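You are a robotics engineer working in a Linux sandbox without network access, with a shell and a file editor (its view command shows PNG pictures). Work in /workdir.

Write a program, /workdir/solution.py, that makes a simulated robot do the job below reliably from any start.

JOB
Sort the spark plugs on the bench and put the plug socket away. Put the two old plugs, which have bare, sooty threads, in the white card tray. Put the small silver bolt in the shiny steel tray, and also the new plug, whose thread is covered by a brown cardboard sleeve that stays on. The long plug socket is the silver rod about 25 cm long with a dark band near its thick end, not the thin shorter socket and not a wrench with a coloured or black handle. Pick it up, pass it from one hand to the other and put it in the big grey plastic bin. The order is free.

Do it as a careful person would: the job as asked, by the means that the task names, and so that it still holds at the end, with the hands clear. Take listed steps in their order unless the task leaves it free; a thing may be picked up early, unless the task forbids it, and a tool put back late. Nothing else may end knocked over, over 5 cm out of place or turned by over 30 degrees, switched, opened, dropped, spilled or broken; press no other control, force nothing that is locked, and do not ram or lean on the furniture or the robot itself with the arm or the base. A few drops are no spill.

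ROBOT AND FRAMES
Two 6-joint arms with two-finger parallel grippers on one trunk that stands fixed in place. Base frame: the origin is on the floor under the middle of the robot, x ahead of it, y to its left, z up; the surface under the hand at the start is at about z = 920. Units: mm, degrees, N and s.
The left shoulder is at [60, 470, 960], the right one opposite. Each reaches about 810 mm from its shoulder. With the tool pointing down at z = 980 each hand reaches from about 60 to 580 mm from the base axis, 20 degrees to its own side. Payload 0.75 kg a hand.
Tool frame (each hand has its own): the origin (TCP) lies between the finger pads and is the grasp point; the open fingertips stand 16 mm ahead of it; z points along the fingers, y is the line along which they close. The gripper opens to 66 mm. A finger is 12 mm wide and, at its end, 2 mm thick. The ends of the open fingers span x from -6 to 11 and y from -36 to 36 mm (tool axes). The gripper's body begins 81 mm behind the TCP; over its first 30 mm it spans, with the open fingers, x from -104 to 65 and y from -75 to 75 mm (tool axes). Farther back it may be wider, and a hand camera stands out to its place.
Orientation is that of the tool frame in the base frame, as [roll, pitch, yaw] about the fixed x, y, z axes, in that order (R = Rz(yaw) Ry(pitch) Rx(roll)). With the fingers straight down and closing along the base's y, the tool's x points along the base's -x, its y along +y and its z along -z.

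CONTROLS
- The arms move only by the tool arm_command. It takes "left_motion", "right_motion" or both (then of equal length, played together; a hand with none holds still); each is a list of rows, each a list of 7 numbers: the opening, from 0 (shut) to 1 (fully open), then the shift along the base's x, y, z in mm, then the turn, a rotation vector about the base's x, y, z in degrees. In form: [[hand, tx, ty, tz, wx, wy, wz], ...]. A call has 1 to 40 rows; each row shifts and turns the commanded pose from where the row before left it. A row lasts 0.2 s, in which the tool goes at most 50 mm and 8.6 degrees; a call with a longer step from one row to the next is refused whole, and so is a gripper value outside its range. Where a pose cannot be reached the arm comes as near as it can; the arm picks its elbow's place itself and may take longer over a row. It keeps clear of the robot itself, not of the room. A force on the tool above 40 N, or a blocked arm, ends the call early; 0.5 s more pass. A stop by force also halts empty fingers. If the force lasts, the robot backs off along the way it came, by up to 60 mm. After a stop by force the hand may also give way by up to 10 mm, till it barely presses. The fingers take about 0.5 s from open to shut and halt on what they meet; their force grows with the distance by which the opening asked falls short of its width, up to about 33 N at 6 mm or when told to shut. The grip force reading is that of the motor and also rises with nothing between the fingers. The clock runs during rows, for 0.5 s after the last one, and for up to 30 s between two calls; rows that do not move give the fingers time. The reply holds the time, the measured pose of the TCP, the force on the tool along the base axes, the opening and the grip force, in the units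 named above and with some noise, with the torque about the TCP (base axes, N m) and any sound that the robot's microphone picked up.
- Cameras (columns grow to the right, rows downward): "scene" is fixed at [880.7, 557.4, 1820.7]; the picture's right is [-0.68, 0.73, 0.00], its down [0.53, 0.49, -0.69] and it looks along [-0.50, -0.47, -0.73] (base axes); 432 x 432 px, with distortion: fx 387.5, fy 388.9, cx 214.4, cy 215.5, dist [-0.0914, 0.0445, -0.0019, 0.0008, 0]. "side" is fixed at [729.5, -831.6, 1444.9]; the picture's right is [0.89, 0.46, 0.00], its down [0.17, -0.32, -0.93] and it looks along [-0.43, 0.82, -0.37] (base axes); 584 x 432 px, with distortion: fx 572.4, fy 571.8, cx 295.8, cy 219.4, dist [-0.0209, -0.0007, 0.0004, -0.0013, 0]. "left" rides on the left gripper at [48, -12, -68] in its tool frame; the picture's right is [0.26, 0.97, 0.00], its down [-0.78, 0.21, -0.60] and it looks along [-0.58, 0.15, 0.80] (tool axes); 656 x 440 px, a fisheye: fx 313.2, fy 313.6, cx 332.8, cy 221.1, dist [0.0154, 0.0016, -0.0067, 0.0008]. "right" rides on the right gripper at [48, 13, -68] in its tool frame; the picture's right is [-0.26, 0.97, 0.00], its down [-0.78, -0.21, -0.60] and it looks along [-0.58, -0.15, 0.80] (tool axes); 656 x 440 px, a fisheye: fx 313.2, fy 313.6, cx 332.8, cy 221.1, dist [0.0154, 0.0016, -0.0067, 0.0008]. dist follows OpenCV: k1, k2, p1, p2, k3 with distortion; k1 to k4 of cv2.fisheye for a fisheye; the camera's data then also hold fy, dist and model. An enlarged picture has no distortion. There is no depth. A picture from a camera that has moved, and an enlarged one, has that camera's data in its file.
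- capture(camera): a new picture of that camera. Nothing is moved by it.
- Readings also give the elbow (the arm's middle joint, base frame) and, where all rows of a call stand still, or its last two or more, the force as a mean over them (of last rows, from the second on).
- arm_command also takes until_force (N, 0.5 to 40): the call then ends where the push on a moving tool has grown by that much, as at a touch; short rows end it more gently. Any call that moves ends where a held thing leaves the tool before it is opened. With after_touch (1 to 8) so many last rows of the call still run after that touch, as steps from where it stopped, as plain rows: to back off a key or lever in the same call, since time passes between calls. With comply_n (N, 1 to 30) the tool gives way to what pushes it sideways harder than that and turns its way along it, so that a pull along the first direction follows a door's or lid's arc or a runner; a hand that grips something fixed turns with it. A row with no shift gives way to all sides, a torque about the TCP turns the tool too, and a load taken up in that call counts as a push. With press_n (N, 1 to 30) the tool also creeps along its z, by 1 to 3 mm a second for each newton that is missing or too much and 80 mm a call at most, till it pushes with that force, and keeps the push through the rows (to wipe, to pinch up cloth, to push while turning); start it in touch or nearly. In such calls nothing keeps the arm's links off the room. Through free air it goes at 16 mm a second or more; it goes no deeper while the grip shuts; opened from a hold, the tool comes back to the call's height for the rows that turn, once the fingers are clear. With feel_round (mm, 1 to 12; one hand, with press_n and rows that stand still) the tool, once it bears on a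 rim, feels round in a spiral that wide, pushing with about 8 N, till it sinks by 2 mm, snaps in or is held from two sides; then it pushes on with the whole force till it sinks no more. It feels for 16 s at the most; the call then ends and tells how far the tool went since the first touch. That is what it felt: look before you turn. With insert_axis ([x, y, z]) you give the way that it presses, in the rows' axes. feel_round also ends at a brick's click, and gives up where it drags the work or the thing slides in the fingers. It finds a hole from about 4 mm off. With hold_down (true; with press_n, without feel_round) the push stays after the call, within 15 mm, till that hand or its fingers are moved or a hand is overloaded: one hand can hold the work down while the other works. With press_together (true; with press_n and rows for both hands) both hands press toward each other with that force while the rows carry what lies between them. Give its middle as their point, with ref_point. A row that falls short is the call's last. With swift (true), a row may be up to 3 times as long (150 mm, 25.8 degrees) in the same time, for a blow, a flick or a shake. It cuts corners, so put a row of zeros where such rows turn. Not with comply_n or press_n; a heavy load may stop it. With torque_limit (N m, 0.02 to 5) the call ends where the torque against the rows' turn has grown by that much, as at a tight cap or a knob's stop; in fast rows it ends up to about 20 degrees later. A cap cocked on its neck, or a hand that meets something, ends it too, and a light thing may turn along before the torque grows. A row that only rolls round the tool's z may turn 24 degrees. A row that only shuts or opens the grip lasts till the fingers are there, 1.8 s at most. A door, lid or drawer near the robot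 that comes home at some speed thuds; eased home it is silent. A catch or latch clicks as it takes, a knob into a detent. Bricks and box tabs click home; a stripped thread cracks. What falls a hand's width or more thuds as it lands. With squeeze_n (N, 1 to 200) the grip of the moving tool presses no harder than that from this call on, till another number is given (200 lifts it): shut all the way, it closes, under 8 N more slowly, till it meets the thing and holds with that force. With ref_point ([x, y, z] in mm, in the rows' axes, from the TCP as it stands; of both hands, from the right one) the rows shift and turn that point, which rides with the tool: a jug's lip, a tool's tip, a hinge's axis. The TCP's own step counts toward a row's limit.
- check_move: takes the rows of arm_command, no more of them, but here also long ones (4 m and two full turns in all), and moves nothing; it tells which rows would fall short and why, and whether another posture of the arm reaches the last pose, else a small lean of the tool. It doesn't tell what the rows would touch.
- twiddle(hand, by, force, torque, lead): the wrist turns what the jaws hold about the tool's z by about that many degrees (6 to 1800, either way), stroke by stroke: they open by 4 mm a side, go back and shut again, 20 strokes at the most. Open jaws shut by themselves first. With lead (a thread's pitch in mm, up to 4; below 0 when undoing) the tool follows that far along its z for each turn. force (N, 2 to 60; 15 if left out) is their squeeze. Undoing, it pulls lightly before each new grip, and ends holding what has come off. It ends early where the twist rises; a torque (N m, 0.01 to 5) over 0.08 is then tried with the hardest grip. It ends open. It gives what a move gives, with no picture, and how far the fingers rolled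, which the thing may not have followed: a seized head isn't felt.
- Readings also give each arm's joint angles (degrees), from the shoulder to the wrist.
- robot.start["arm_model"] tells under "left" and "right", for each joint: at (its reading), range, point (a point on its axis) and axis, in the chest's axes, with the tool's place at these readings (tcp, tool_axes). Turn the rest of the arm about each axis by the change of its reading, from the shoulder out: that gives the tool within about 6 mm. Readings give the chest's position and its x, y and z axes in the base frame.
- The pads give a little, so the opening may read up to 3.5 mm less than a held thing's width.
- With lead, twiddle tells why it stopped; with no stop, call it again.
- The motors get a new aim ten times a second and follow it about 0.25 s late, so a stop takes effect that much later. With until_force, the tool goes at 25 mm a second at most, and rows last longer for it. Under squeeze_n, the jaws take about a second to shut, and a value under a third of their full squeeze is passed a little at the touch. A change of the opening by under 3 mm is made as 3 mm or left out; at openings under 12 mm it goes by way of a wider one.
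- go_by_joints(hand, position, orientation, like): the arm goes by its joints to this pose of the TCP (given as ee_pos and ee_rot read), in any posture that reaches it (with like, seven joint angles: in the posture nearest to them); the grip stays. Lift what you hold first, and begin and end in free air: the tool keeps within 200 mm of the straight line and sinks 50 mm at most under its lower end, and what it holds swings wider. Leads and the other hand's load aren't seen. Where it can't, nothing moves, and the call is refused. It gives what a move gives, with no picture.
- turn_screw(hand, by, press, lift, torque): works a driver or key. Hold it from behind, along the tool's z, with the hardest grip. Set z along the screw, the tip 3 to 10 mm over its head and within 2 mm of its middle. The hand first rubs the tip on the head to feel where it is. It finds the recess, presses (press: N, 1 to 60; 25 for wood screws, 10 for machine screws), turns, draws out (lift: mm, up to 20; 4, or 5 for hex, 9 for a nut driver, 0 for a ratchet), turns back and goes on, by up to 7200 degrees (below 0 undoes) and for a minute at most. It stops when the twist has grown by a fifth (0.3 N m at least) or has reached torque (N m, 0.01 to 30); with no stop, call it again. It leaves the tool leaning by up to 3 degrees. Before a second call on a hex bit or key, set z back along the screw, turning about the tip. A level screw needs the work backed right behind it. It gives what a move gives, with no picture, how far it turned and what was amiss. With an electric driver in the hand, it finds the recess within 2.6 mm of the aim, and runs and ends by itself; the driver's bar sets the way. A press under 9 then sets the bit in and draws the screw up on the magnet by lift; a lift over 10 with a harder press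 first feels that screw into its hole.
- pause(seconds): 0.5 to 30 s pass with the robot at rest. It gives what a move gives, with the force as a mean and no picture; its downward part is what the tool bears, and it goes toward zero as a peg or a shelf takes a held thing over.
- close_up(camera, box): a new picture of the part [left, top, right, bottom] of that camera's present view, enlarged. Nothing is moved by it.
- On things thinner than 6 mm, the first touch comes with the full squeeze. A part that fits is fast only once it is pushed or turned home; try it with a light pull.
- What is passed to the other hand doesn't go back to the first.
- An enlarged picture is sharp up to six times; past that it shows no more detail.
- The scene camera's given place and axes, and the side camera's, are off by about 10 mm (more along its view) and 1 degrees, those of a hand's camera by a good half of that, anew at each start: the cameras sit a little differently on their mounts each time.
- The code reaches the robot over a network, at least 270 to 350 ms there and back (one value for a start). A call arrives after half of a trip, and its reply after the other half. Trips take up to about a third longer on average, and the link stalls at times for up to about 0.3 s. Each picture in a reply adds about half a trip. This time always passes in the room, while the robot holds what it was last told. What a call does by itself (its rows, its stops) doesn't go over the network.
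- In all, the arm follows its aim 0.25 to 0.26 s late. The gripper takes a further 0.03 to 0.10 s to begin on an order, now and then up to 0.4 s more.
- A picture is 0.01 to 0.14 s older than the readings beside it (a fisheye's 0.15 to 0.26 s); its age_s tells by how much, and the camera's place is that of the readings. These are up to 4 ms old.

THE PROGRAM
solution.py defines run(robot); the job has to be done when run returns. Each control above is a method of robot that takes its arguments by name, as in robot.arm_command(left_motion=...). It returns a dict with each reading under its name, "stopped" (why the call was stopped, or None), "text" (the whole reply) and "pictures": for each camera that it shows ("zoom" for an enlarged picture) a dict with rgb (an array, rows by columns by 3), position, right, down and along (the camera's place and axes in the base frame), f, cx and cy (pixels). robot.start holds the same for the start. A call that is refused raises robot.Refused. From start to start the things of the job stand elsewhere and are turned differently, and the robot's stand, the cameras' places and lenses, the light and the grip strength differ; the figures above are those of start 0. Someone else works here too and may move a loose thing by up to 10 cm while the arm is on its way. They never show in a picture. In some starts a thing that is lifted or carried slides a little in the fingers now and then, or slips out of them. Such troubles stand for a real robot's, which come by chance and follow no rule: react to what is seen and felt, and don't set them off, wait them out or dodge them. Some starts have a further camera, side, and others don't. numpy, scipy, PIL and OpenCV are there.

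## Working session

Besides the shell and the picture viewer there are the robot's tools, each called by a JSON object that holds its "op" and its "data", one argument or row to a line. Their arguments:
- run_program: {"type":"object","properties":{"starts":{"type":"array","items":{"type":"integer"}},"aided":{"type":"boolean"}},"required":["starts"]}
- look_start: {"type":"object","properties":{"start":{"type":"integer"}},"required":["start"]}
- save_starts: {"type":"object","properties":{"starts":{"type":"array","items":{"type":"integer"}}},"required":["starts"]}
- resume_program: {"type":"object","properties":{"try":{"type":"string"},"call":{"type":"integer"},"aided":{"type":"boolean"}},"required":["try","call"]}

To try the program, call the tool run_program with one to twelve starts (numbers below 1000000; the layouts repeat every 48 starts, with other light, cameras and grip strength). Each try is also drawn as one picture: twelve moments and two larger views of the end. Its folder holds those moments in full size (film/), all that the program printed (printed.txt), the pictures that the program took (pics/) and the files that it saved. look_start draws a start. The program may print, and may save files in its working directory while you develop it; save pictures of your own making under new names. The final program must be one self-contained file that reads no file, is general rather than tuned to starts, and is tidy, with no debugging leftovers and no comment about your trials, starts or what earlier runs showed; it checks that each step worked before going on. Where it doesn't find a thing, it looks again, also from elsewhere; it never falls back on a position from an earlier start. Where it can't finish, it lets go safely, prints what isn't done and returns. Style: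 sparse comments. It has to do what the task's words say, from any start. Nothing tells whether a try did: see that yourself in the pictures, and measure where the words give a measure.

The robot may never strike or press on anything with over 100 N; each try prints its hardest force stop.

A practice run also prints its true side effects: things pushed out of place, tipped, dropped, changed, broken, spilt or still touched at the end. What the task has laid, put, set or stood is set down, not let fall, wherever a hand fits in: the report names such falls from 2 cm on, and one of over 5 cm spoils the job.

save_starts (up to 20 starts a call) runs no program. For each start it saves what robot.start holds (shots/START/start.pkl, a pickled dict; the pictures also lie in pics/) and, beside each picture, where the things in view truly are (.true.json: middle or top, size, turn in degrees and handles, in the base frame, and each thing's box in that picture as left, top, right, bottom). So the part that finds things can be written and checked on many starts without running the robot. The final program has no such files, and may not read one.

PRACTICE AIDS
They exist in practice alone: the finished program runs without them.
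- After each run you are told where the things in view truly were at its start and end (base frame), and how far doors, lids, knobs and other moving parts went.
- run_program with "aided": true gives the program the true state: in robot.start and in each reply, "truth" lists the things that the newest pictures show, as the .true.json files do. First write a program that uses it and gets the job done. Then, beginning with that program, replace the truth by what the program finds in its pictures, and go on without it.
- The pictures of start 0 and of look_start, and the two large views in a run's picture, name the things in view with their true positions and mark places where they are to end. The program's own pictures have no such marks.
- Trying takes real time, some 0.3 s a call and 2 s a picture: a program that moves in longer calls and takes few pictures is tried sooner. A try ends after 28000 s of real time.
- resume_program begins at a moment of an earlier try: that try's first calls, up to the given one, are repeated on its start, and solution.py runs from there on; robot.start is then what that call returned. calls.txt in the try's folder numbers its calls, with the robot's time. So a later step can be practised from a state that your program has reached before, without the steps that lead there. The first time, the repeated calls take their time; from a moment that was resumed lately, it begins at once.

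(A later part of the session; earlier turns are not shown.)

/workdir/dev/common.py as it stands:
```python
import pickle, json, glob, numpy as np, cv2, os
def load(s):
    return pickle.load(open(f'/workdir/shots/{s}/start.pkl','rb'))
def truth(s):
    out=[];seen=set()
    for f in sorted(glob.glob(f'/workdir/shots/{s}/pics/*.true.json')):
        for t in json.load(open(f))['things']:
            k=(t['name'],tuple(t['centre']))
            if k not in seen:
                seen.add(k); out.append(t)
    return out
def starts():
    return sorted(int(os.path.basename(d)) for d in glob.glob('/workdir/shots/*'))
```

View /workdir/dev/m0.png

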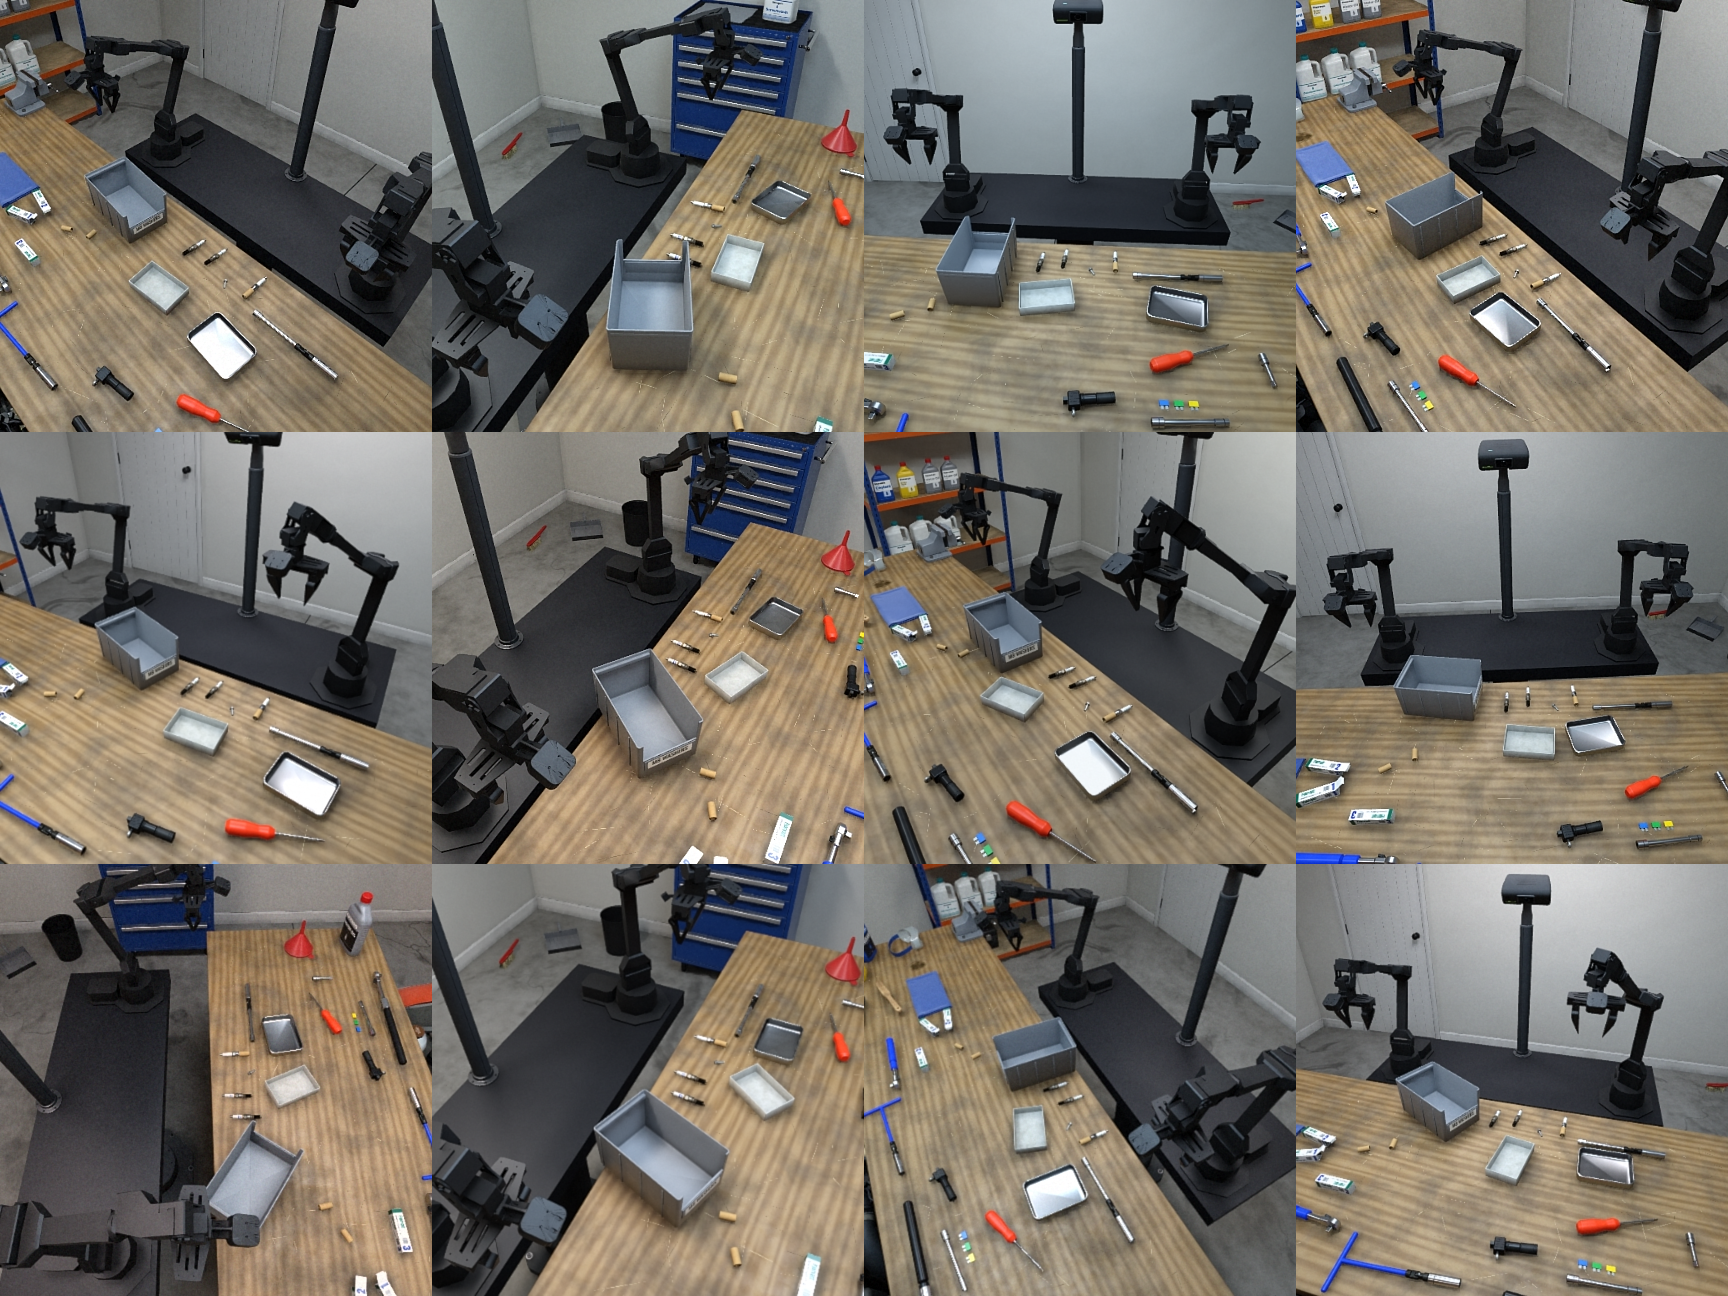

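```bash
cd /workdir/dev; python3 -c "
from common import *
N=['old number 1 spark plug','old number 2 spark plug','coil bolt','new spark plug','long spark plug socket','white card tray','steel parts tray','parts bin']
for s in starts():
    T={t['name']:t for t in truth(s)}
    st=load(s)
    print('%2d'%s,' '.join('(%4d %4d %4d)'%(*T[n]['centre'][:2],T[n]['yaw']) for n in N), np.round(st['left_ee_pos']),np.round(st['right_ee_pos']))
"
```

```text
 0 ( 365  101  -90) ( 385   31  -90) ( 415  184  -90) ( 365  252  -87) ( 429  425    0) ( 554   67  -85) ( 558  302  -96) ( 429 -225  174) [ 300.  470. 1158.] [ 300. -471. 1158.]
 1 ( 365  101  -90) ( 385   31  -90) ( 415  184  -90) ( 365  252  -87) ( 429  425    0) ( 504   68   92) ( 545  344   71) ( 389 -165 -157) [ 300.  470. 1158.] [ 300. -470. 1158.]
 2 ( 465    1  -90) ( 485  -69  -90) ( 515   84  -90) ( 465  152  -87) ( 529  325    0) ( 629  -33  -79) ( 647  305 -102) ( 550 -220  -90) [ 300.  470. 1158.] [ 300. -470. 1158.]
 3 ( 365  101  -90) ( 385   31  -90) ( 415  184  -90) ( 365  252  -87) ( 429  425    0) ( 533  136   -1) ( 537  307   97) ( 494 -100  -84) [ 301.  470. 1158.] [ 300. -470. 1158.]
 4 ( 365  151  -90) ( 385   81  -90) ( 415  234  -90) ( 365  302  -87) ( 429  475    0) ( 530  188  -86) ( 549  475   82) ( 365 -120  161) [ 274.  316. 1233.] [ 300. -470. 1159.]
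 5 ( 315  151  -90) ( 335   81  -90) ( 365  234  -90) ( 315  302  -87) ( 379  475    0) ( 479  105 -112) ( 500  386 -103) ( 346 -138   56) [ 271.  319. 1234.] [ 301. -470. 1158.]
 6 ( 315  151  -90) ( 335   81  -90) ( 365  234  -90) ( 315  302  -87) ( 379  475    0) ( 506   98  114) ( 472  388  -91) ( 399 -139  178) [ 290.  342. 1234.] [ 300. -470. 1159.]
 7 ( 415   51  -90) ( 435  -19  -90) ( 465  134  -90) ( 415  202  -87) ( 479  375    0) ( 599   42   82) ( 586  229   98) ( 417 -221  171) [ 300.  470. 1158.] [ 300. -470. 1159.]
 8 ( 415  -49  -90) ( 435 -119  -90) ( 465   34  -90) ( 415  102  -87) ( 479  275    0) ( 581  -29 -158) ( 575  168   97) ( 432 -319  144) [ 300.  470. 1158.] [ 301. -470. 1158.]
 9 ( 365  151  -90) ( 385   81  -90) ( 415  234  -90) ( 365  302  -87) ( 429  475    0) ( 544  169  145) ( 540  370  -90) ( 405 -138   70) [ 279.  312. 1233.] [ 300. -470. 1158.]
10 ( 365  101  -90) ( 385   31  -90) ( 415  184  -90) ( 365  252  -87) ( 429  425    0) ( 524  141   70) ( 541  349   -5) ( 400  -82   84) [ 300.  471. 1158.] [ 300. -470. 1158.]
11 ( 365  101  -90) ( 385   31  -90) ( 415  184  -90) ( 365  252  -87) ( 429  425    0) ( 550  123  171) ( 517  380  -89) ( 405 -150  151) [ 304.  288. 1232.] [ 300. -470. 1158.]
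12 ( 465    1  -90) ( 485  -69  -90) ( 515   84  -90) ( 465  152  -87) ( 529  325    0) ( 632   18   -6) ( 652  277  -88) ( 503 -348  -20) [ 300.  470. 1158.] [ 301. -470. 1158.]
13 ( 365   51  -90) ( 385  -19  -90) ( 415  134  -90) ( 365  202  -87) ( 429  375    0) ( 557   57  -57) ( 527  264   80) ( 403 -236  147) [ 300.  470. 1158.] [ 301. -470. 1158.]
14 ( 365  151  -90) ( 385   81  -90) ( 415  234  -90) ( 365  302  -87) ( 429  475    0) ( 501  204 -100) ( 554  373  -90) ( 398 -130  154) [ 305.  287. 1232.] [ 301. -471. 1159.]
15 ( 365  101  -90) ( 385   31  -90) ( 415  184  -90) ( 365  252  -87) ( 429  425    0) ( 504   70  -94) ( 513  304   92) ( 384 -215   34) [ 301.  470. 1158.] [ 301. -470. 1158.]
16 ( 315  101  -90) ( 335   31  -90) ( 365  184  -90) ( 315  252  -87) ( 379  425    0) ( 481  158   -7) ( 474  401  -85) ( 346 -191   66) [ 283.  308. 1233.] [ 300. -470. 1158.]
17 ( 415   51  -90) ( 435  -19  -90) ( 465  134  -90) ( 415  202  -87) ( 479  375    0) ( 573   16 -129) ( 590  270  -90) ( 424 -222  170) [ 301.  470. 1158.] [ 300. -470. 1158.]
18 ( 365  101  -90) ( 385   31  -90) ( 415  184  -90) ( 365  252  -87) ( 429  425    0) ( 526  151 -174) ( 556  414  100) ( 359 -131    2) [ 299.  293. 1233.] [ 300. -470. 1158.]
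19 ( 365    1  -90) ( 385  -69  -90) ( 415   84  -90) ( 365  152  -87) ( 429  325    0) ( 551  -18  -41) ( 530  269  -90) ( 410 -341  105) [ 300.  470. 1158.] [ 300. -470. 1158.]
20 ( 415   51  -90) ( 435  -19  -90) ( 465  134  -90) ( 415  202  -87) ( 479  375    0) ( 586  107  -60) ( 594  304  -77) ( 435 -188  -94) [ 300.  470. 1159.] [ 301. -470. 1158.]
21 ( 365   51  -90) ( 385  -19  -90) ( 415  134  -90) ( 365  202  -87) ( 429  375    0) ( 533   61   33) ( 548  371  -73) ( 400 -234  -87) [ 300.  470. 1158.] [ 300. -470. 1158.]
22 ( 465    1  -90) ( 485  -69  -90) ( 515   84  -90) ( 465  152  -87) ( 529  325    0) ( 650  -21  175) ( 635  254 -175) ( 506 -258  175) [ 300.  470. 1158.] [ 301. -471. 1158.]
23 ( 315  101  -90) ( 335   31  -90) ( 365  184  -90) ( 315  252  -87) ( 379  425    0) ( 508  158   49) ( 481  362   91) ( 352 -142 -100) [ 300.  470. 1158.] [ 300. -470. 1158.]
24 ( 465    1  -90) ( 485  -69  -90) ( 515   84  -90) ( 465  152  -87) ( 529  325    0) ( 640   61  -16) ( 639  286   73) ( 520 -197   93) [ 300.  470. 1158.] [ 300. -470. 1158.]
25 ( 365  101  -90) ( 385   31  -90) ( 415  184  -90) ( 365  252  -87) ( 429  425    0) ( 554   91  -72) ( 529  268  -81) ( 407 -132  107) [ 300.  470. 1158.] [ 301. -470. 1158.]
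26 ( 465    1  -90) ( 485  -69  -90) ( 515   84  -90) ( 465  152  -87) ( 529  325    0) ( 643   52 -150) ( 664  322  -89) ( 506 -223   87) [ 300.  470. 1158.] [ 301. -470. 1158.]
27 ( 365    1  -90) ( 385  -69  -90) ( 415   84  -90) ( 365  152  -87) ( 429  325    0) ( 552  -46   -2) ( 539  194   75) ( 399 -278  -44) [ 300.  470. 1158.] [ 301. -470. 1159.]
28 ( 365  101  -90) ( 385   31  -90) ( 415  184  -90) ( 365  252  -87) ( 429  425    0) ( 526   81  111) ( 536  408   69) ( 396 -183 -179) [ 300.  470. 1158.] [ 301. -470. 1158.]
29 ( 365  101  -90) ( 385   31  -90) ( 415  184  -90) ( 365  252  -87) ( 429  425    0) ( 542  121  169) ( 561  362   92) ( 415 -135   83) [ 300.  470. 1158.] [ 300. -470. 1158.]
30 ( 365 -299  -90) ( 385 -369  -90) ( 415 -216  -90) ( 365 -148  -87) ( 429   25    0) ( 526 -282   58) ( 553  -15  -82) ( 385 -598   19) [ 300.  470. 1158.] [ 273. -387. 1234.]
31 ( 315   51  -90) ( 335  -19  -90) ( 365  134  -90) ( 315  202  -87) ( 379  375    0) ( 456   88   78) ( 491  261   81) ( 356 -184    5) [ 300.  470. 1158.] [ 301. -470. 1158.]
32 ( 365  151  -90) ( 385   81  -90) ( 415  234  -90) ( 365  302  -87) ( 429  475    0) ( 504  179   82) ( 545  462  -77) ( 395 -134  -22) [ 305.  287. 1232.] [ 301. -470. 1158.]
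33 ( 315  101  -90) ( 335   31  -90) ( 365  184  -90) ( 315  252  -87) ( 379  425    0) ( 473  114 -174) ( 495  292  -84) ( 369 -144   88) [ 297.  295. 1234.] [ 300. -470. 1158.]
34 ( 415  151  -90) ( 435   81  -90) ( 465  234  -90) ( 415  302  -87) ( 479  475    0) ( 575  103  -89) ( 590  370  -90) ( 475 -108    3) [ 301.  470. 1158.] [ 301. -470. 1158.]
35 ( 315  -49  -90) ( 335 -119  -90) ( 365   34  -90) ( 315  102  -87) ( 379  275    0) ( 495  -18 -175) ( 494  135 -100) ( 434 -249  -95) [ 300.  470. 1158.] [ 300. -470. 1158.]
36 ( 415   51  -90) ( 435  -19  -90) ( 465  134  -90) ( 415  202  -87) ( 479  375    0) ( 593    2  150) ( 582  334  -81) ( 452 -239  101) [ 300.  470. 1158.] [ 300. -470. 1158.]
37 ( 415   51  -90) ( 435  -19  -90) ( 465  134  -90) ( 415  202  -87) ( 479  375    0) ( 606   21   48) ( 588  306  -88) ( 423 -207   92) [ 300.  470. 1157.] [ 300. -470. 1158.]
38 ( 365  101  -90) ( 385   31  -90) ( 415  184  -90) ( 365  252  -87) ( 429  425    0) ( 550   60   14) ( 527  305   76) ( 400 -104   85) [ 300.  471. 1158.] [ 300. -470. 1158.]
39 ( 465    1  -90) ( 485  -69  -90) ( 515   84  -90) ( 465  152  -87) ( 529  325    0) ( 609   19   73) ( 645  289  -89) ( 522 -282   93) [ 300.  470. 1158.] [ 300. -470. 1159.]
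```

```bash
cd /workdir; cat > solution.py <<'E'
import numpy as np, pickle, time, os, cv2

def proj(c, P):
    d = np.asarray(P, float) - c['position']
    x, y, z = d @ c['right'], d @ c['down'], d @ c['along']
    return np.array([c['f'] * x / z + c['cx'], c['f'] * y / z + c['cy']])

def run(robot):
    st = robot.start
    print(os.getcwd(), list(st.keys()))
    print(st.get('truth'))
    out = {}
    T = {t['name']: t for t in reversed(st['truth'])} if isinstance(st['truth'], list) else None
    def zoom(cam, P, half, tag):
        c = st['pictures'][cam]
        u = proj(c, P)
        h, w = c['rgb'].shape[:2]
        u = np.clip(u, half, [w - half, h - half])
        t = time.time()
        r = robot.close_up(camera=cam, box=[int(u[0] - half), int(u[1] - half), int(u[0] + half), int(u[1] + half)])
        p = r['pictures']['zoom']
        print(tag, time.time() - t, r['text'], {k: (v if k != 'rgb' else v.shape) for k, v in p.items()})
        out[tag] = p
    zoom('scene', [429, -225, 980], 55, 'bin')
    zoom('side', [429, -225, 980], 100, 'bin_side')
    zoom('scene', [385, 140, 920], 50, 'plugs')
    zoom('scene', [429, 425, 920], 55, 'rod')
    zoom('scene', [555, 180, 920], 75, 'trays')
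    zoom('side', [300, 470, 1250], 60, 'lhand')
    zoom('side', [300, -470, 1250], 140, 'rhand')
    zoom('scene', [300, -470, 1250], 45, 'rhand2')
    r = robot.close_up(camera='left', box=[100, 20, 400, 240]); out['lz'] = r['pictures']['zoom']
    print(r['text'], {k: (v if k != 'rgb' else v.shape) for k, v in out['lz'].items()})
    r = robot.close_up(camera='scene', box=[0, 0, 432, 432]); out['full'] = r['pictures']['zoom']
    print(r['text'], {k: (v if k != 'rgb' else v.shape) for k, v in out['full'].items()})
    r = robot.capture(camera='left'); print(r['text'], list(r.keys()))
    t = time.time()
    r = robot.arm_command(left_motion=[[1, 20, 0, -20, 0, 0, 0]] * 5); print(time.time() - t, r['text'], list(r.keys()), list(r['pictures']))
    r = robot.check_move(left_motion=[[1, 200, 0, 0, 0, 0, 0], [1, 200, 0, 0, 0, 0, 0]]); print(r)
    r = robot.pause(seconds=1); print(r['text'])
    pickle.dump(out, open('zooms.pkl', 'wb'))
E
```

```text
(no output)
```

{"op": "run_program", "data": {
  "starts": [0],
  "aided": true
}}

```text
start 0: the program ran to its end; ended at 10 s after 14 calls; force stops 0; side effects: none; picture: runs/003_start0/film.png
truly, at the start (base frame, mm): old number 1 spark plug middle [365.0, 101.0, 927.0], turned -90.0 degrees; white card tray middle [554.0, 67.0, 935.0], turned -85.0 degrees; old number 2 spark plug middle [385.0, 31.0, 927.0], turned -90.0 degrees; coil bolt middle [415.0, 184.0, 925.0], turned -90.0 degrees; steel parts tray middle [558.0, 302.0, 932.0], turned -96.0 degrees; new spark plug middle [365.0, 252.0, 927.0], turned -87.0 degrees; long spark plug socket middle [429.0, 425.0, 929.0], turned 0.0 degrees; parts bin middle [429.0, -225.0, 982.0], turned 174.0 degrees; cardboard plug sleeve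 middle [397.0, 251.0, 929.0], turned -87.0 degrees; number 2 plug box middle [610.0, -470.0, 932.0], turned 80.0 degrees; end flap middle [621.0, -408.0, 947.0], turned to 100.0 degrees (shut 0.0, open 170.0); cardboard plug sleeve middle [614.0, -304.0, 927.0], turned -150.0 degrees; end flap middle [669.0, -403.0, 953.0], turned to 130.0 degrees (shut 0.0, open 170.0); cardboard plug sleeve middle [573.0, -230.0, 927.0], turned -80.0 degrees
truly, at the end (base frame, mm): old number 1 spark plug middle [365.0, 101.0, 927.0], turned -90.0 degrees; white card tray middle [554.0, 67.0, 935.0], turned -85.0 degrees; old number 2 spark plug middle [385.0, 31.0, 927.0], turned -90.0 degrees; coil bolt middle [415.0, 184.0, 925.0], turned -90.0 degrees; steel parts tray middle [558.0, 302.0, 932.0], turned -96.0 degrees; new spark plug middle [365.0, 252.0, 927.0], turned -87.0 degrees; long spark plug socket middle [429.0, 425.0, 929.0], turned 0.0 degrees; parts bin middle [429.0, -225.0, 982.0], turned 174.0 degrees; cardboard plug sleeve middle [397.0, 251.0, 929.0], turned -87.0 degrees; red screwdriver middle [685.0, 415.0, 933.0], turned -31.0 degrees; short extension bar middle [715.0, 579.0, 928.0], turned -90.0 degrees; number 2 plug box middle [610.0, -470.0, 932.0], turned 80.0 degrees; end flap middle [621.0, -408.0, 947.0], turned to 100.0 degrees (shut 0.0, open 170.0); funnel middle [660.0, 750.0, 982.0], turned -50.0 degrees; cardboard plug sleeve middle [614.0, -304.0, 927.0], turned -150.0 degrees; spare yellow fuse middle [797.0, 400.0, 922.0], turned -90.0 degrees
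truly, parts that move: end flap turns from 0 (shut) to 170 (open) degrees: 100 at the start, 100 to 100 on the way, 100 at the end; end flap turns from 0 (shut) to 170 (open) degrees: 130 at the start, 130 to 130 on the way, 130 at the end; end flap turns from 0 (shut) to 170 (open) degrees: 100 at the start, 100 to 100 on the way, 100 at the end
45.0]}, {'name': 'new spark plug', 'centre': [365.0, 252.0, 927.0], 'size': [16.0, 15.0, 92.0], 'yaw': -87.0, 'tilt': 92, 'foot_top_z': [914.0, 940.0]}, {'name': 'long spark plug socket', 'centre': [429.0, 425.0, 929.0], 'size': [20.0, 19.0, 250.0], 'yaw': 0.0, 'tilt': 90, 'foot_top_z': [916.0, 943.0]}, {'name': 'parts bin', 'centre': [429.0, -225.0, 982.0], 'size': [150.0, 235.0, 125.0], 'yaw': 174.0, 'tilt': 0, 'foot_top_z': [920.0, 1045.0], 'handles': [[440.0, -111.0, 985.0]]}, {'name': 'cardboard plug sleeve', 'centre': [397.0, 251.0, 929.0], 'size': [16.0, 16.0, 33.0], 'yaw': -87.0, 'tilt': 92, 'foot_top_z': [917.0, 940.0]}, {'name': 'red screwdriver', 'centre': [685.0, 415.0, 933.0], 'size': [30.0, 30.0, 201.0], 'yaw': -31.0, 'tilt': 92, 'foot_top_z': [913.0, 952.0]}, {'name': 'short extension bar', 'centre': [715.0, 579.0, 928.0], 'size': [18.0, 18.0, 75.0], 'yaw': -90.0, 'tilt': 88, 'foot_top_z': [914.0, 942.0]}, {'name': 'number 2 plug box', 'centre': [610.0, -470.0, 932.0], 'size': [100.0, 25.0, 25.0], 'yaw': 80.0, 'tilt': 0, 'foot_top_z': [920.0, 945.0]}, {'name': 'end flap', 'centre': [621.0, -408.0, 947.0], 'handles': [[622.0, -400.0, 949.0]], 'moves': 'turns', 'axis': [0.98, -0.17, 0.0], 'pivot': [619.0, -420.0, 945.0], 'now': 100.0, 'shut_open': [0.0, 170.0]}, {'name': 'funnel', 'centre': [660.0, 750.0, 982.0], 'size': [135.0, 115.0, 125.0], 'yaw': -50.0, 'tilt': 0, 'foot_top_z': [920.0, 1045.0]}, {'name': 'cardboard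 plug sleeve', 'centre': [614.0, -304.0, 927.0], 'size': [16.0, 16.0, 33.0], 'yaw': -150.0, 'tilt': 90, 'foot_top_z': [917.0, 938.0]}, {'name': 'spare yellow fuse', 'centre': [797.0, 400.0, 922.0], 'size': [19.0, 5.0, 19.0], 'yaw': -90.0, 'tilt': 90, 'foot_top_z': [920.0, 925.0]}], 'pictures': {}}
time: 10.0
left_ee_pos: [398.7, 471.4, 1061.0]
left_ee_rot: [-180.0, 0.0, 179.9]
left_ft_force: [-0.8, 0.4, 5.5]
left_mean force: [0.07, 0.62, 5.56]
left_moment: [0.0, 0.28, -0.04]
left_grip_width: 66.0
left_grasp_force: 0.1
left_joint angles: [-0.3, -3.9, 0.0, 94.4, 0.0, 89.5, -0.4]
left_elbow: [99.3, 470.0, 1263.1]
right_ee_pos: [300.8, -470.8, 1158.6]
right_ee_rot: [-179.9, -0.2, 180.0]
right_ft_force: [-1.1, -0.5, 0.6]
right_mean force: [-0.58, -0.16, -0.18]
right_moment: [0.01, 0.09, 0.01]
right_grip_width: 66.0
right_grasp_force: 0.0
right_joint angles: [-0.1, -19.2, 0.0, 90.7, -0.1, 108.8, -0.2]
right_elbow: [17.1, -470.1, 1263.1]
chest position: [-0.0, -0.0, 959.9]
chest axes: [[1.0, 0.0, 0.0], [0.0, 1.0, 0.0], [0.0, 0.0, 1.0]]
```

```bash
cd /workdir; ls -R runs/003_start0 | head -60; cat runs/003_start0/calls.txt; cut -c1-700 runs/003_start0/printed.txt | grep -v '^left_\|^right_\|^chest' | head -50
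```

```text
runs/003_start0:
calls.txt
film
film.png
pics
printed.txt
solution.py
zooms.pkl

runs/003_start0/film:
00_0s.png
01_0s.png
02_0s.png
03_5s.png
04_5s.png
05_5s.png
06_5s.png
07_5s.png
08_5s.png
09_10s.png
10_10s.png
11_10s.png

runs/003_start0/pics:
000_left.json
000_left.png
000_right.json
000_right.png
000_scene.json
000_scene.png
000_side.json
000_side.png
001_zoom.json
001_zoom.png
002_zoom.json
002_zoom.png
003_zoom.json
003_zoom.png
004_zoom.json
004_zoom.png
005_zoom.json
005_zoom.png
006_zoom.json
006_zoom.png
007_zoom.json
007_zoom.png
008_zoom.json
008_zoom.png
009_zoom.json
009_zoom.png
010_zoom.json
010_zoom.png
012_left.json
012_left.png
1 0.2 s close_up
2 0.8 s close_up
3 1.3 s close_up
4 1.8 s close_up
5 2.3 s close_up
6 2.9 s close_up
7 3.5 s close_up
8 4.0 s close_up
9 4.5 s close_up
10 5.0 s close_up
11 5.6 s capture
12 7.6 s arm_command
13 8.1 s check_move
14 10.0 s pause
/workdir/runs/003_start0 ['stopped', 'text', 'time', 'left_ee_pos', 'left_ee_rot', 'left_ft_force', 'left_moment', 'left_grip_width', 'left_grasp_force', 'left_joint angles', 'left_elbow', 'right_ee_pos', 'right_ee_rot', 'right_ft_force', 'right_moment', 'right_grip_width', 'right_grasp_force', 'right_joint angles', 'right_elbow', 'chest position', 'chest axes', 'truth', 'pictures', 'arm_model']
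[{'name': 'old number 1 spark plug', 'centre': [365.0, 101.0, 927.0], 'size': [16.0, 15.0, 92.0], 'yaw': -90.0, 'tilt': 92, 'foot_top_z': [914.0, 940.0]}, {'name': 'white card tray', 'centre': [554.0, 67.0, 935.0], 'size': [140.0, 90.0, 30.0], 'yaw': -85.0, 'tilt': 0, 'foot_top_z': [920.0, 950.0]}, {'name': 'old number 2 spark plug', 'centre': [385.0, 31.0, 927.0], 'size': [16.0, 15.0, 92.0], 'yaw': -90.0, 'tilt': 92, 'foot_top_z': [914.0, 940.0]}, {'name': 'coil bolt', 'centre': [415.0, 184.0, 925.0], 'size': [12.0, 12.0, 27.0], 'yaw': -90.0, 'tilt': 81, 'foot_top_z': [916.0, 934.0]}, {'name': 'steel parts tray', 'centre': [558.0, 302.0, 932.0], 'size': [150.0, 110.0, 25.0], 'yaw': -96.0, '
bin 1.411433458328247 3.85 times; it has an f, cx and cy of its own {'position': array([ 880.7,  557.4, 1820.7]), 'right': array([-0.6801,  0.7331,  0.    ]), 'down': array([ 0.5317,  0.4933, -0.6885]), 'along': array([-0.5047, -0.4682, -0.7253]), 'f': 1493.0, 'cx': 552.9, 'cy': 275.9, 'age_s': 0.015, 'rgb': (432, 432, 3)}
bin_side 2.498727560043335 2.17 times; it has an f, cx and cy of its own {'position': array([ 729.5, -831.6, 1444.9]), 'right': array([0.8862, 0.4634, 0.    ]), 'down': array([ 0.1699, -0.3249, -0.9304]), 'along': array([-0.4311,  0.8245, -0.3666]), 'f': 1243.0, 'cx': 269.3, 'cy': -27.5, 'age_s': 0.04, 'rgb': (436, 584, 3)}
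plugs 1.1809301376342773 4.28 times; it has an f, cx and cy of its own {'position': array([ 880.7,  557.4, 1820.7]), 'right': array([-0.6801,  0.7331,  0.    ]), 'down': array([ 0.5317,  0.4933, -0.6885]), 'along': array([-0.5047, -0.4682, -0.7253]), 'f': 1659.2, 'cx': 170.2, 'cy': -10.4, 'age_s': 0.031, 'rgb': (432, 432, 3)}
rod 1.1602823734283447 3.75 times; it has an f, cx and cy of its own {'position': array([ 880.7,  557.4, 1820.7]), 'right': array([-0.6801,  0.7331,  0.    ]), 'down': array([ 0.5317,  0.4933, -0.6885]), 'along': array([-0.5047, -0.4682, -0.7253]), 'f': 1454.7, 'cx': -113.4, 'cy': -276.5, 'age_s': 0.028, 'rgb': (432, 432, 3)}
trays 1.2734992504119873 2.80 times; it has an f, cx and cy of its own {'position': array([ 880.7,  557.4, 1820.7]), 'right': array([-0.6801,  0.7331,  0.    ]), 'down': array([ 0.5317,  0.4933, -0.6885]), 'along': array([-0.5047, -0.4682, -0.7253]), 'f': 1086.4, 'cx': 280.9, 'cy': -74.2, 'age_s': 0.038, 'rgb': (432, 432, 3)}
lhand 1.3817455768585205 3.61 times; it has an f, cx and cy of its own {'position': array([ 729.5, -831.6, 1444.9]), 'right': array([0.8862, 0.4634, 0.    ]), 'down': array([ 0.1699, -0.3249, -0.9304]), 'along': array([-0.4311,  0.8245, -0.3666]), 'f': 2063.6, 'cx': -53.0, 'cy': 708.7, 'age_s': 0.032, 'rgb': (436, 584, 3)}
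rhand 1.5163342952728271 1.55 times; it has an f, cx and cy of its own {'position': array([ 729.5, -831.6, 1444.9]), 'right': array([0.8862, 0.4634, 0.    ]), 'down': array([ 0.1699, -0.3249, -0.9304]), 'along': array([-0.4311,  0.8245, -0.3666]), 'f': 886.3, 'cx': 461.8, 'cy': 234.5, 'age_s': 0.039, 'rgb': (436, 584, 3)}
rhand2 1.2279670238494873 4.57 times; it has an f, cx and cy of its own {'position': array([ 880.7,  557.4, 1820.7]), 'right': array([-0.6801,  0.7331,  0.    ]), 'down': array([ 0.5317,  0.4933, -0.6885]), 'along': array([-0.5047, -0.4682, -0.7253]), 'f': 1770.2, 'cx': 765.2, 'cy': 859.8, 'age_s': 0.031, 'rgb': (432, 432, 3)}
1.54 times; it has an f, cx and cy of its own {'position': array([ 254.6,  457.7, 1227.1]), 'right': array([-0.2545,  0.9671,  0.0018]), 'down': array([0.78  , 0.2042, 0.5915]), 'along': array([ 0.5718,  0.1518, -0.8063]), 'f': 482.5, 'cx': 534.1, 'cy': 540.5, 'age_s': 0.194, 'rgb': (656, 656, 3)}
0.96 times; it has an f, cx and cy of its own {'position': array([ 880.7,  557.4, 1820.7]), 'right': array([-0.6801,  0.7331,  0.    ]), 'down': array([ 0.5317,  0.4933, -0.6885]), 'along': array([-0.5047, -0.4682, -0.7253]), 'f': 370.5, 'cx': 214.7, 'cy': 214.4, 'age_s': 0.014, 'rgb': (432, 432, 3)}
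taken ['stopped', 'text', 'taken', 'truth', 'pictures']
1.7392044067382812 time: 7.6
left joints allow a turn about the tool's z of: [170.0, -170.0]
{'stopped': None, 'text': 'left hand would fall short: row 1, 2 (row 1: the arm is stretched; short by 12.0 mm and 0.0 degrees; no clear posture reaches the last pose from here)', 'left hand would fall short': 'row 1, 2 (row 1: the arm is stretched; short by 12.0 mm and 0.0 degrees; no clear posture reaches the last pose from here)', 'truth': [{'name': 'old number 1 spark plug', 'centre': [365.0, 101.0, 927.0], 'size': [16.0, 15.0, 92.0], 'yaw': -90.0, 'tilt': 92, 'foot_top_z': [914.0, 940.0]}, {'name': 'white card tray', 'centre': [554.0, 67.0, 935.0], 'size': [140.0, 90.0, 30.0], 'yaw': -85.0, 'tilt': 0, 'foot_top_z': [920.0, 950.0]}, {'name': 'old number 2 spark plug', 'centre': [385.0, 3
time: 10.0
```

```bash
cd /workdir/runs/003_start0/pics; python3 -c "
import cv2,numpy as np
def r(i): return cv2.resize(cv2.imread('%03d_zoom.png'%i),None,fx=1,fy=1)
def pad(a,w,h): 
    o=np.zeros((h,w,3),np.uint8); o[:a.shape[0],:a.shape[1]]=a; return o
A=np.hstack([pad(r(i),432,436) for i in (1,3,4,5)])
B=pad(np.hstack([pad(r(i),584,436) for i in (2,6,7)]),1752,436)
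cv2.imwrite('/workdir/dev/m.png',np.vstack([pad(A,1752,436),B]))
"
```

```text
(no output)
```

View /workdir/dev/m.png

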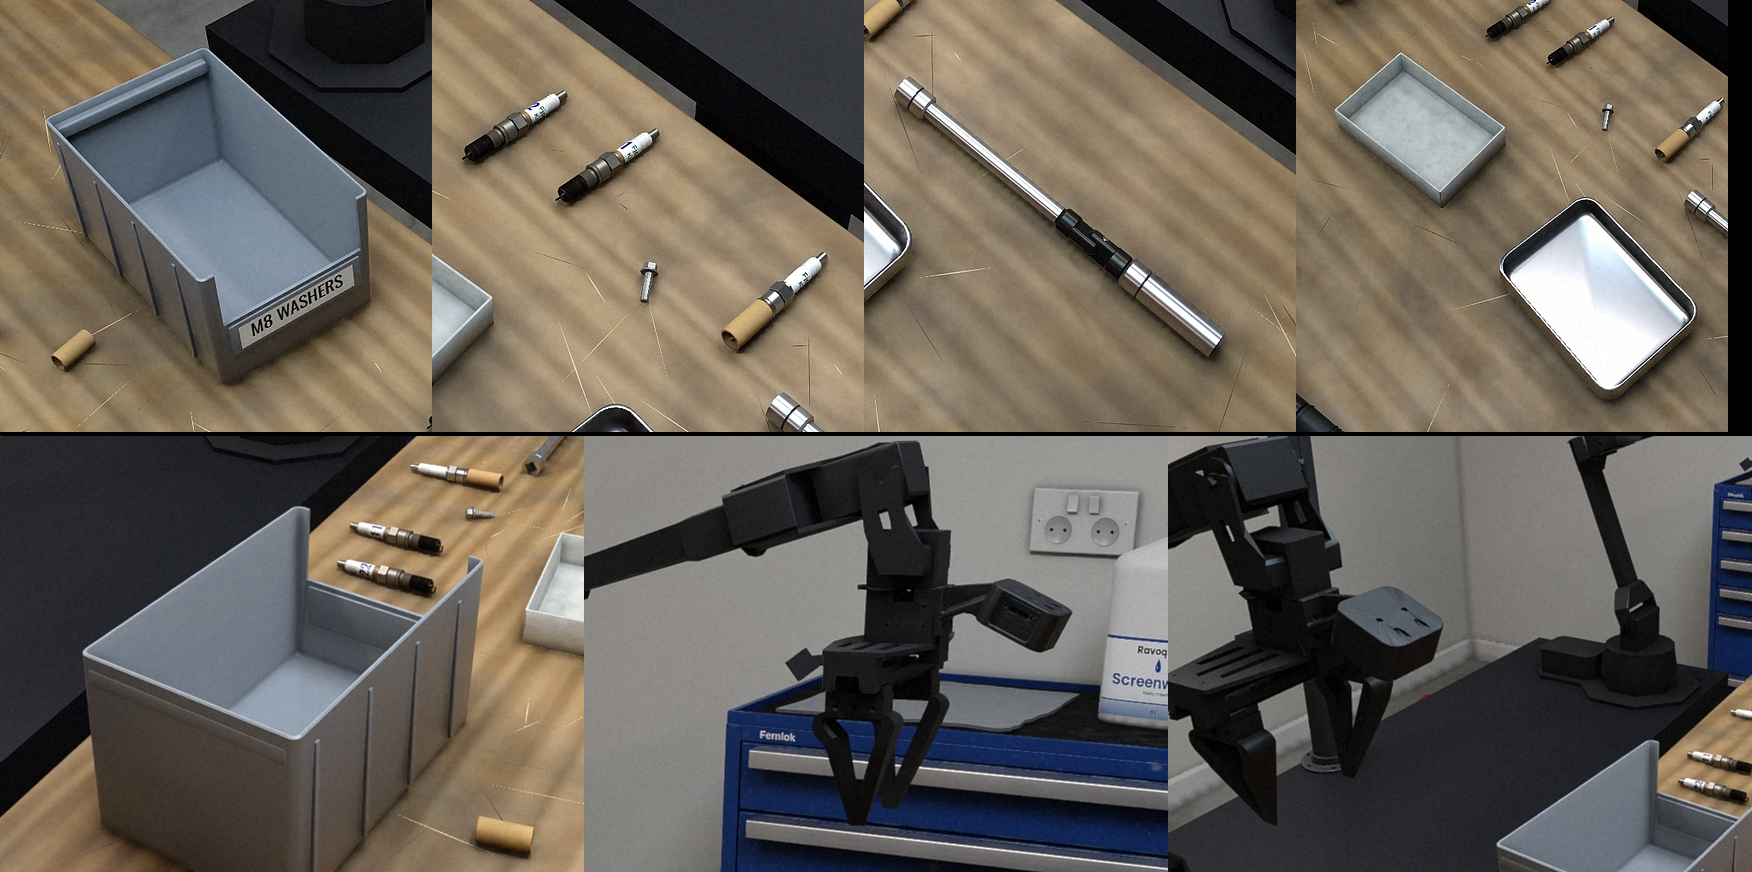

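View /workdir/runs/003_start0/pics/012_left.png

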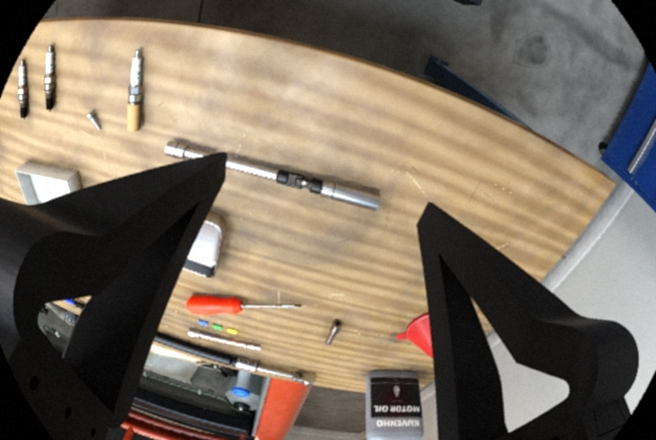

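```bash
cd /workdir/dev; cat > base.py <<'E'
import numpy as np, cv2
from scipy.spatial.transform import Rotation as Rot

BENCH = 920.0
SIGN = {'left': -1.0, 'right': 1.0}
SHOULDER = {'left': np.array([60., 470., 960.]), 'right': np.array([60., -470., 960.])}
def rx(a): return Rot.from_euler('x', a, degrees=True).as_matrix()
def ry(a): return Rot.from_euler('y', a, degrees=True).as_matrix()
def rz(a): return Rot.from_euler('z', a, degrees=True).as_matrix()
def pose(R, p):
    T = np.eye(4); T[:3, :3] = R; T[:3, 3] = p; return T
def fk(hand, q):
    s = SIGN[hand]
    A = rz(s*q[0]); F = A @ ry(q[1]+q[2])
    w = SHOULDER[hand] + A @ ry(q[1]) @ [60, 0, 300] + F @ [0, 0, 300]
    R = F @ rz(s*q[3]) @ ry(q[4]) @ rz(s*q[5])
    return pose(R, w + 200*R[:, 2])
def ik(hand, T):
    s = SIGN[hand]
    w = T[:3, 3] - 200*T[:3, 2] - SHOULDER[hand]
    yaw = np.degrees(np.arctan2(w[1], w[0])); r = np.hypot(w[0], w[1]); d = np.linalg.norm(w)
    a = np.hypot(60, 300)
    if d > 603: return None
    el = np.degrees(np.arctan2(r, w[2]))
    up = el - np.degrees(np.arccos((a*a+d*d-9e4)/(2*a*d)))
    fo = el + np.degrees(np.arccos((9e4+d*d-a*a)/(600*d)))
    q2 = up - 11.31
    M = (rz(yaw) @ ry(fo)).T @ T[:3, :3]
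    e = Rot.from_matrix(M).as_euler('ZYZ', degrees=True)
    return np.array([s*yaw, q2, fo-q2, s*e[0], e[1], s*e[2]])
def read_pose(r, hand):
    return pose(Rot.from_euler('xyz', r[hand+'_ee_rot'], degrees=True).as_matrix(), r[hand+'_ee_pos'])
def read_q(r, hand):
    return np.array(r[hand+'_joint angles'])[[0, 1, 3, 4, 5, 6]]
def cam_pose(c):
    R = np.stack([c['right'], c['down'], c['along']], 1)
    u, _, vt = np.linalg.svd(R)
    return pose(u @ vt, c['position'])
def project(c, P, T=None):
    T = cam_pose(c) if T is None else T
    d = (np.asarray(P, float) - T[:3, 3]) @ T[:3, :3]
    x, y, z = d[..., 0], d[..., 1], d[..., 2]
    k = c.get('dist')
    if c.get('model') == 'fisheye':
        r = np.hypot(x, y) + 1e-9; t = np.arctan2(r, z); t2 = np.minimum(t*t, 2)
        g = t*(1+t2*(k[0]+t2*(k[1]+t2*(k[2]+t2*k[3]))))/r
        a, b = x*g, y*g
    else:
        z = np.maximum(z, 1e-3); a, b = x/z, y/z
        if k is not None:
            r2 = np.minimum(a*a+b*b, 1); g = 1+r2*(k[0]+r2*(k[1]+r2*k[4]))
            a, b = a*g+2*k[2]*a*b+k[3]*(r2+2*a*a), b*g+k[2]*(r2+2*b*b)+2*k[3]*a*b
    return np.stack([c['f']*a+c['cx'], c.get('fy', c['f'])*b+c['cy']], -1)
DOWN = ry(180)
def tool(p, yaw=0, tilt=0, heading=0):
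    ax = np.array([np.sin(np.radians(heading)), -np.cos(np.radians(heading)), 0])
    return pose(Rot.from_rotvec(ax*tilt, degrees=True).as_matrix() @ rz(yaw) @ DOWN, p)
E
cat > collect1.py <<'E'

import pickle
def run(robot):
    st = robot.start
    log = {'start': st, 'tiles': [], 'moves': []}
    cmd = {h: read_pose(st, h) for h in SIGN}
    def move(h, T, g=1.0, step=35):
        d = T[:3, 3] - cmd[h][:3, 3]
        w = Rot.from_matrix(T[:3, :3] @ cmd[h][:3, :3].T).as_rotvec(degrees=True)
        n = int(max(1, np.ceil(np.linalg.norm(d)/step), np.ceil(np.linalg.norm(w)/7)))
        rows = [[g, *(d/n), *(w/n)]]*n + [[g, 0, 0, 0, 0, 0, 0]]*2
        r = robot.arm_command(**{h+'_motion': [[float(v) for v in x] for x in rows]})
        cmd[h] = T
        return r
    for h in SIGN:
        move(h, tool([220, -470*SIGN[h], 1200]))
    c = st['pictures']['scene']
    G = np.stack(np.meshgrid(np.arange(270, 800, 20.), np.arange(-720, 720, 20.), [920.]), -1).reshape(-1, 3)
    U = project(c, G)
    for v in range(0, 432, 108):
        for u in range(0, 432, 108):
            if ((U[:, 0] > u) & (U[:, 0] < u+108) & (U[:, 1] > v) & (U[:, 1] < v+108)).sum() > 3:
                log['tiles'].append(robot.close_up(camera='scene', box=[max(u-3, 0), max(v-3, 0), min(u+111, 432), min(v+111, 432)])['pictures']['zoom'])
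    rng = np.random.default_rng(int(abs(c['position'][0])))
    for h in SIGN:
        k = 0
        while k < 16:
            y = rng.uniform(-50, 500)
            p = np.array([rng.uniform(340, 640), -SIGN[h]*y, rng.uniform(1000, 1100) if h == 'left' else rng.uniform(1100, 1160)])
            hd = np.degrees(np.arctan2(p[1]-SHOULDER[h][1], p[0]-60))
            T = tool(p, rng.uniform(-80, 80), rng.uniform(0, 40), hd+rng.uniform(-50, 50))
            q = ik(h, T)
            if q is None or abs(q[5]) > 150 or abs(q[3]) > 80 or q[4] > 120 or q[4] < 15 or q[2] < 25: continue
            if h == 'left' and p[1] < 180: T[2, 3] = max(T[2, 3], 1090)
            if ik(h, T) is None: continue
            k += 1
            r = move(h, T)
            pic = robot.capture(camera=h)['pictures'][h]
            r.pop('truth', None)
            log['moves'].append(dict(hand=h, cmd=T, r=r, pic=pic))
            M = read_pose(r, h)
            print(h, np.round(T[:3, 3]), np.round(M[:3, 3]-T[:3, 3], 1), np.round(Rot.from_matrix(M[:3, :3] @ T[:3, :3].T).as_rotvec(degrees=True), 1), r['stopped'], r[h+'_ft_force'], np.round(read_q(r, h)-ik(h, T), 1))
        move(h, tool([260, -470*SIGN[h], 1200]))
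    pickle.dump(log, open('log.pkl', 'wb'))
E
cat base.py collect1.py > ../solution.py; python3 -c "
from base import *; from common import *
for s in (0,4,30):
    st=load(s)
    for h in SIGN:
        T=read_pose(st,h); q=read_q(st,h); print(np.round(fk(h,q)[:3,3]-T[:3,3],1), np.round(ik(h,T)-q,1), np.round(np.linalg.inv(T)@cam_pose(st['pictures'][h]),3)[:3].tolist())
print(tool([0,0,0],0,30,0))
"
```

```text
[ 0.2  0.5 -0.5] [ 0.1 -0.1 -0.1 -0.   0.   0.1] [[0.256, -0.776, -0.577, 46.158], [0.967, 0.206, 0.153, -12.28], [0.0, -0.597, 0.803, -68.479]]
[ 0.6  0.  -0.3] [-0.  -0.2  0.1 -0.  -0.   0.1] [[-0.255, -0.776, -0.577, 47.955], [0.967, -0.205, -0.152, 13.682], [-0.001, -0.597, 0.803, -67.774]]
[ 0.6 -0.4 -0.2] [ 0.1 -0.2  0.2 -0.1 -0.1  0. ] [[0.258, -0.775, -0.577, 47.54], [0.966, 0.206, 0.154, -11.163], [-0.001, -0.597, 0.802, -68.572]]
[ 0.4  0.1 -0. ] [-0.  -0.1  0.   0.   0.   0. ] [[-0.254, -0.776, -0.577, 47.92], [0.967, -0.203, -0.152, 12.07], [0.0, -0.597, 0.802, -67.929]]
[ 0.1  0.1 -0.4] [ 0.  -0.1 -0.  -0.  -0.   0. ] [[0.256, -0.775, -0.577, 46.658], [0.967, 0.206, 0.152, -11.9], [0.001, -0.597, 0.802, -68.257]]
[ 0.6 -0.1 -0.4] [ 0.1 -0.1  0.  -0.  -0.   0. ] [[-0.257, -0.776, -0.576, 47.937], [0.966, -0.205, -0.154, 12.863], [0.001, -0.596, 0.803, -67.878]]
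[[-0.8660254  0.         0.5        0.       ]
 [ 0.         1.         0.         0.       ]
 [-0.5        0.        -0.8660254  0.       ]
 [ 0.         0.         0.         1.       ]]
```

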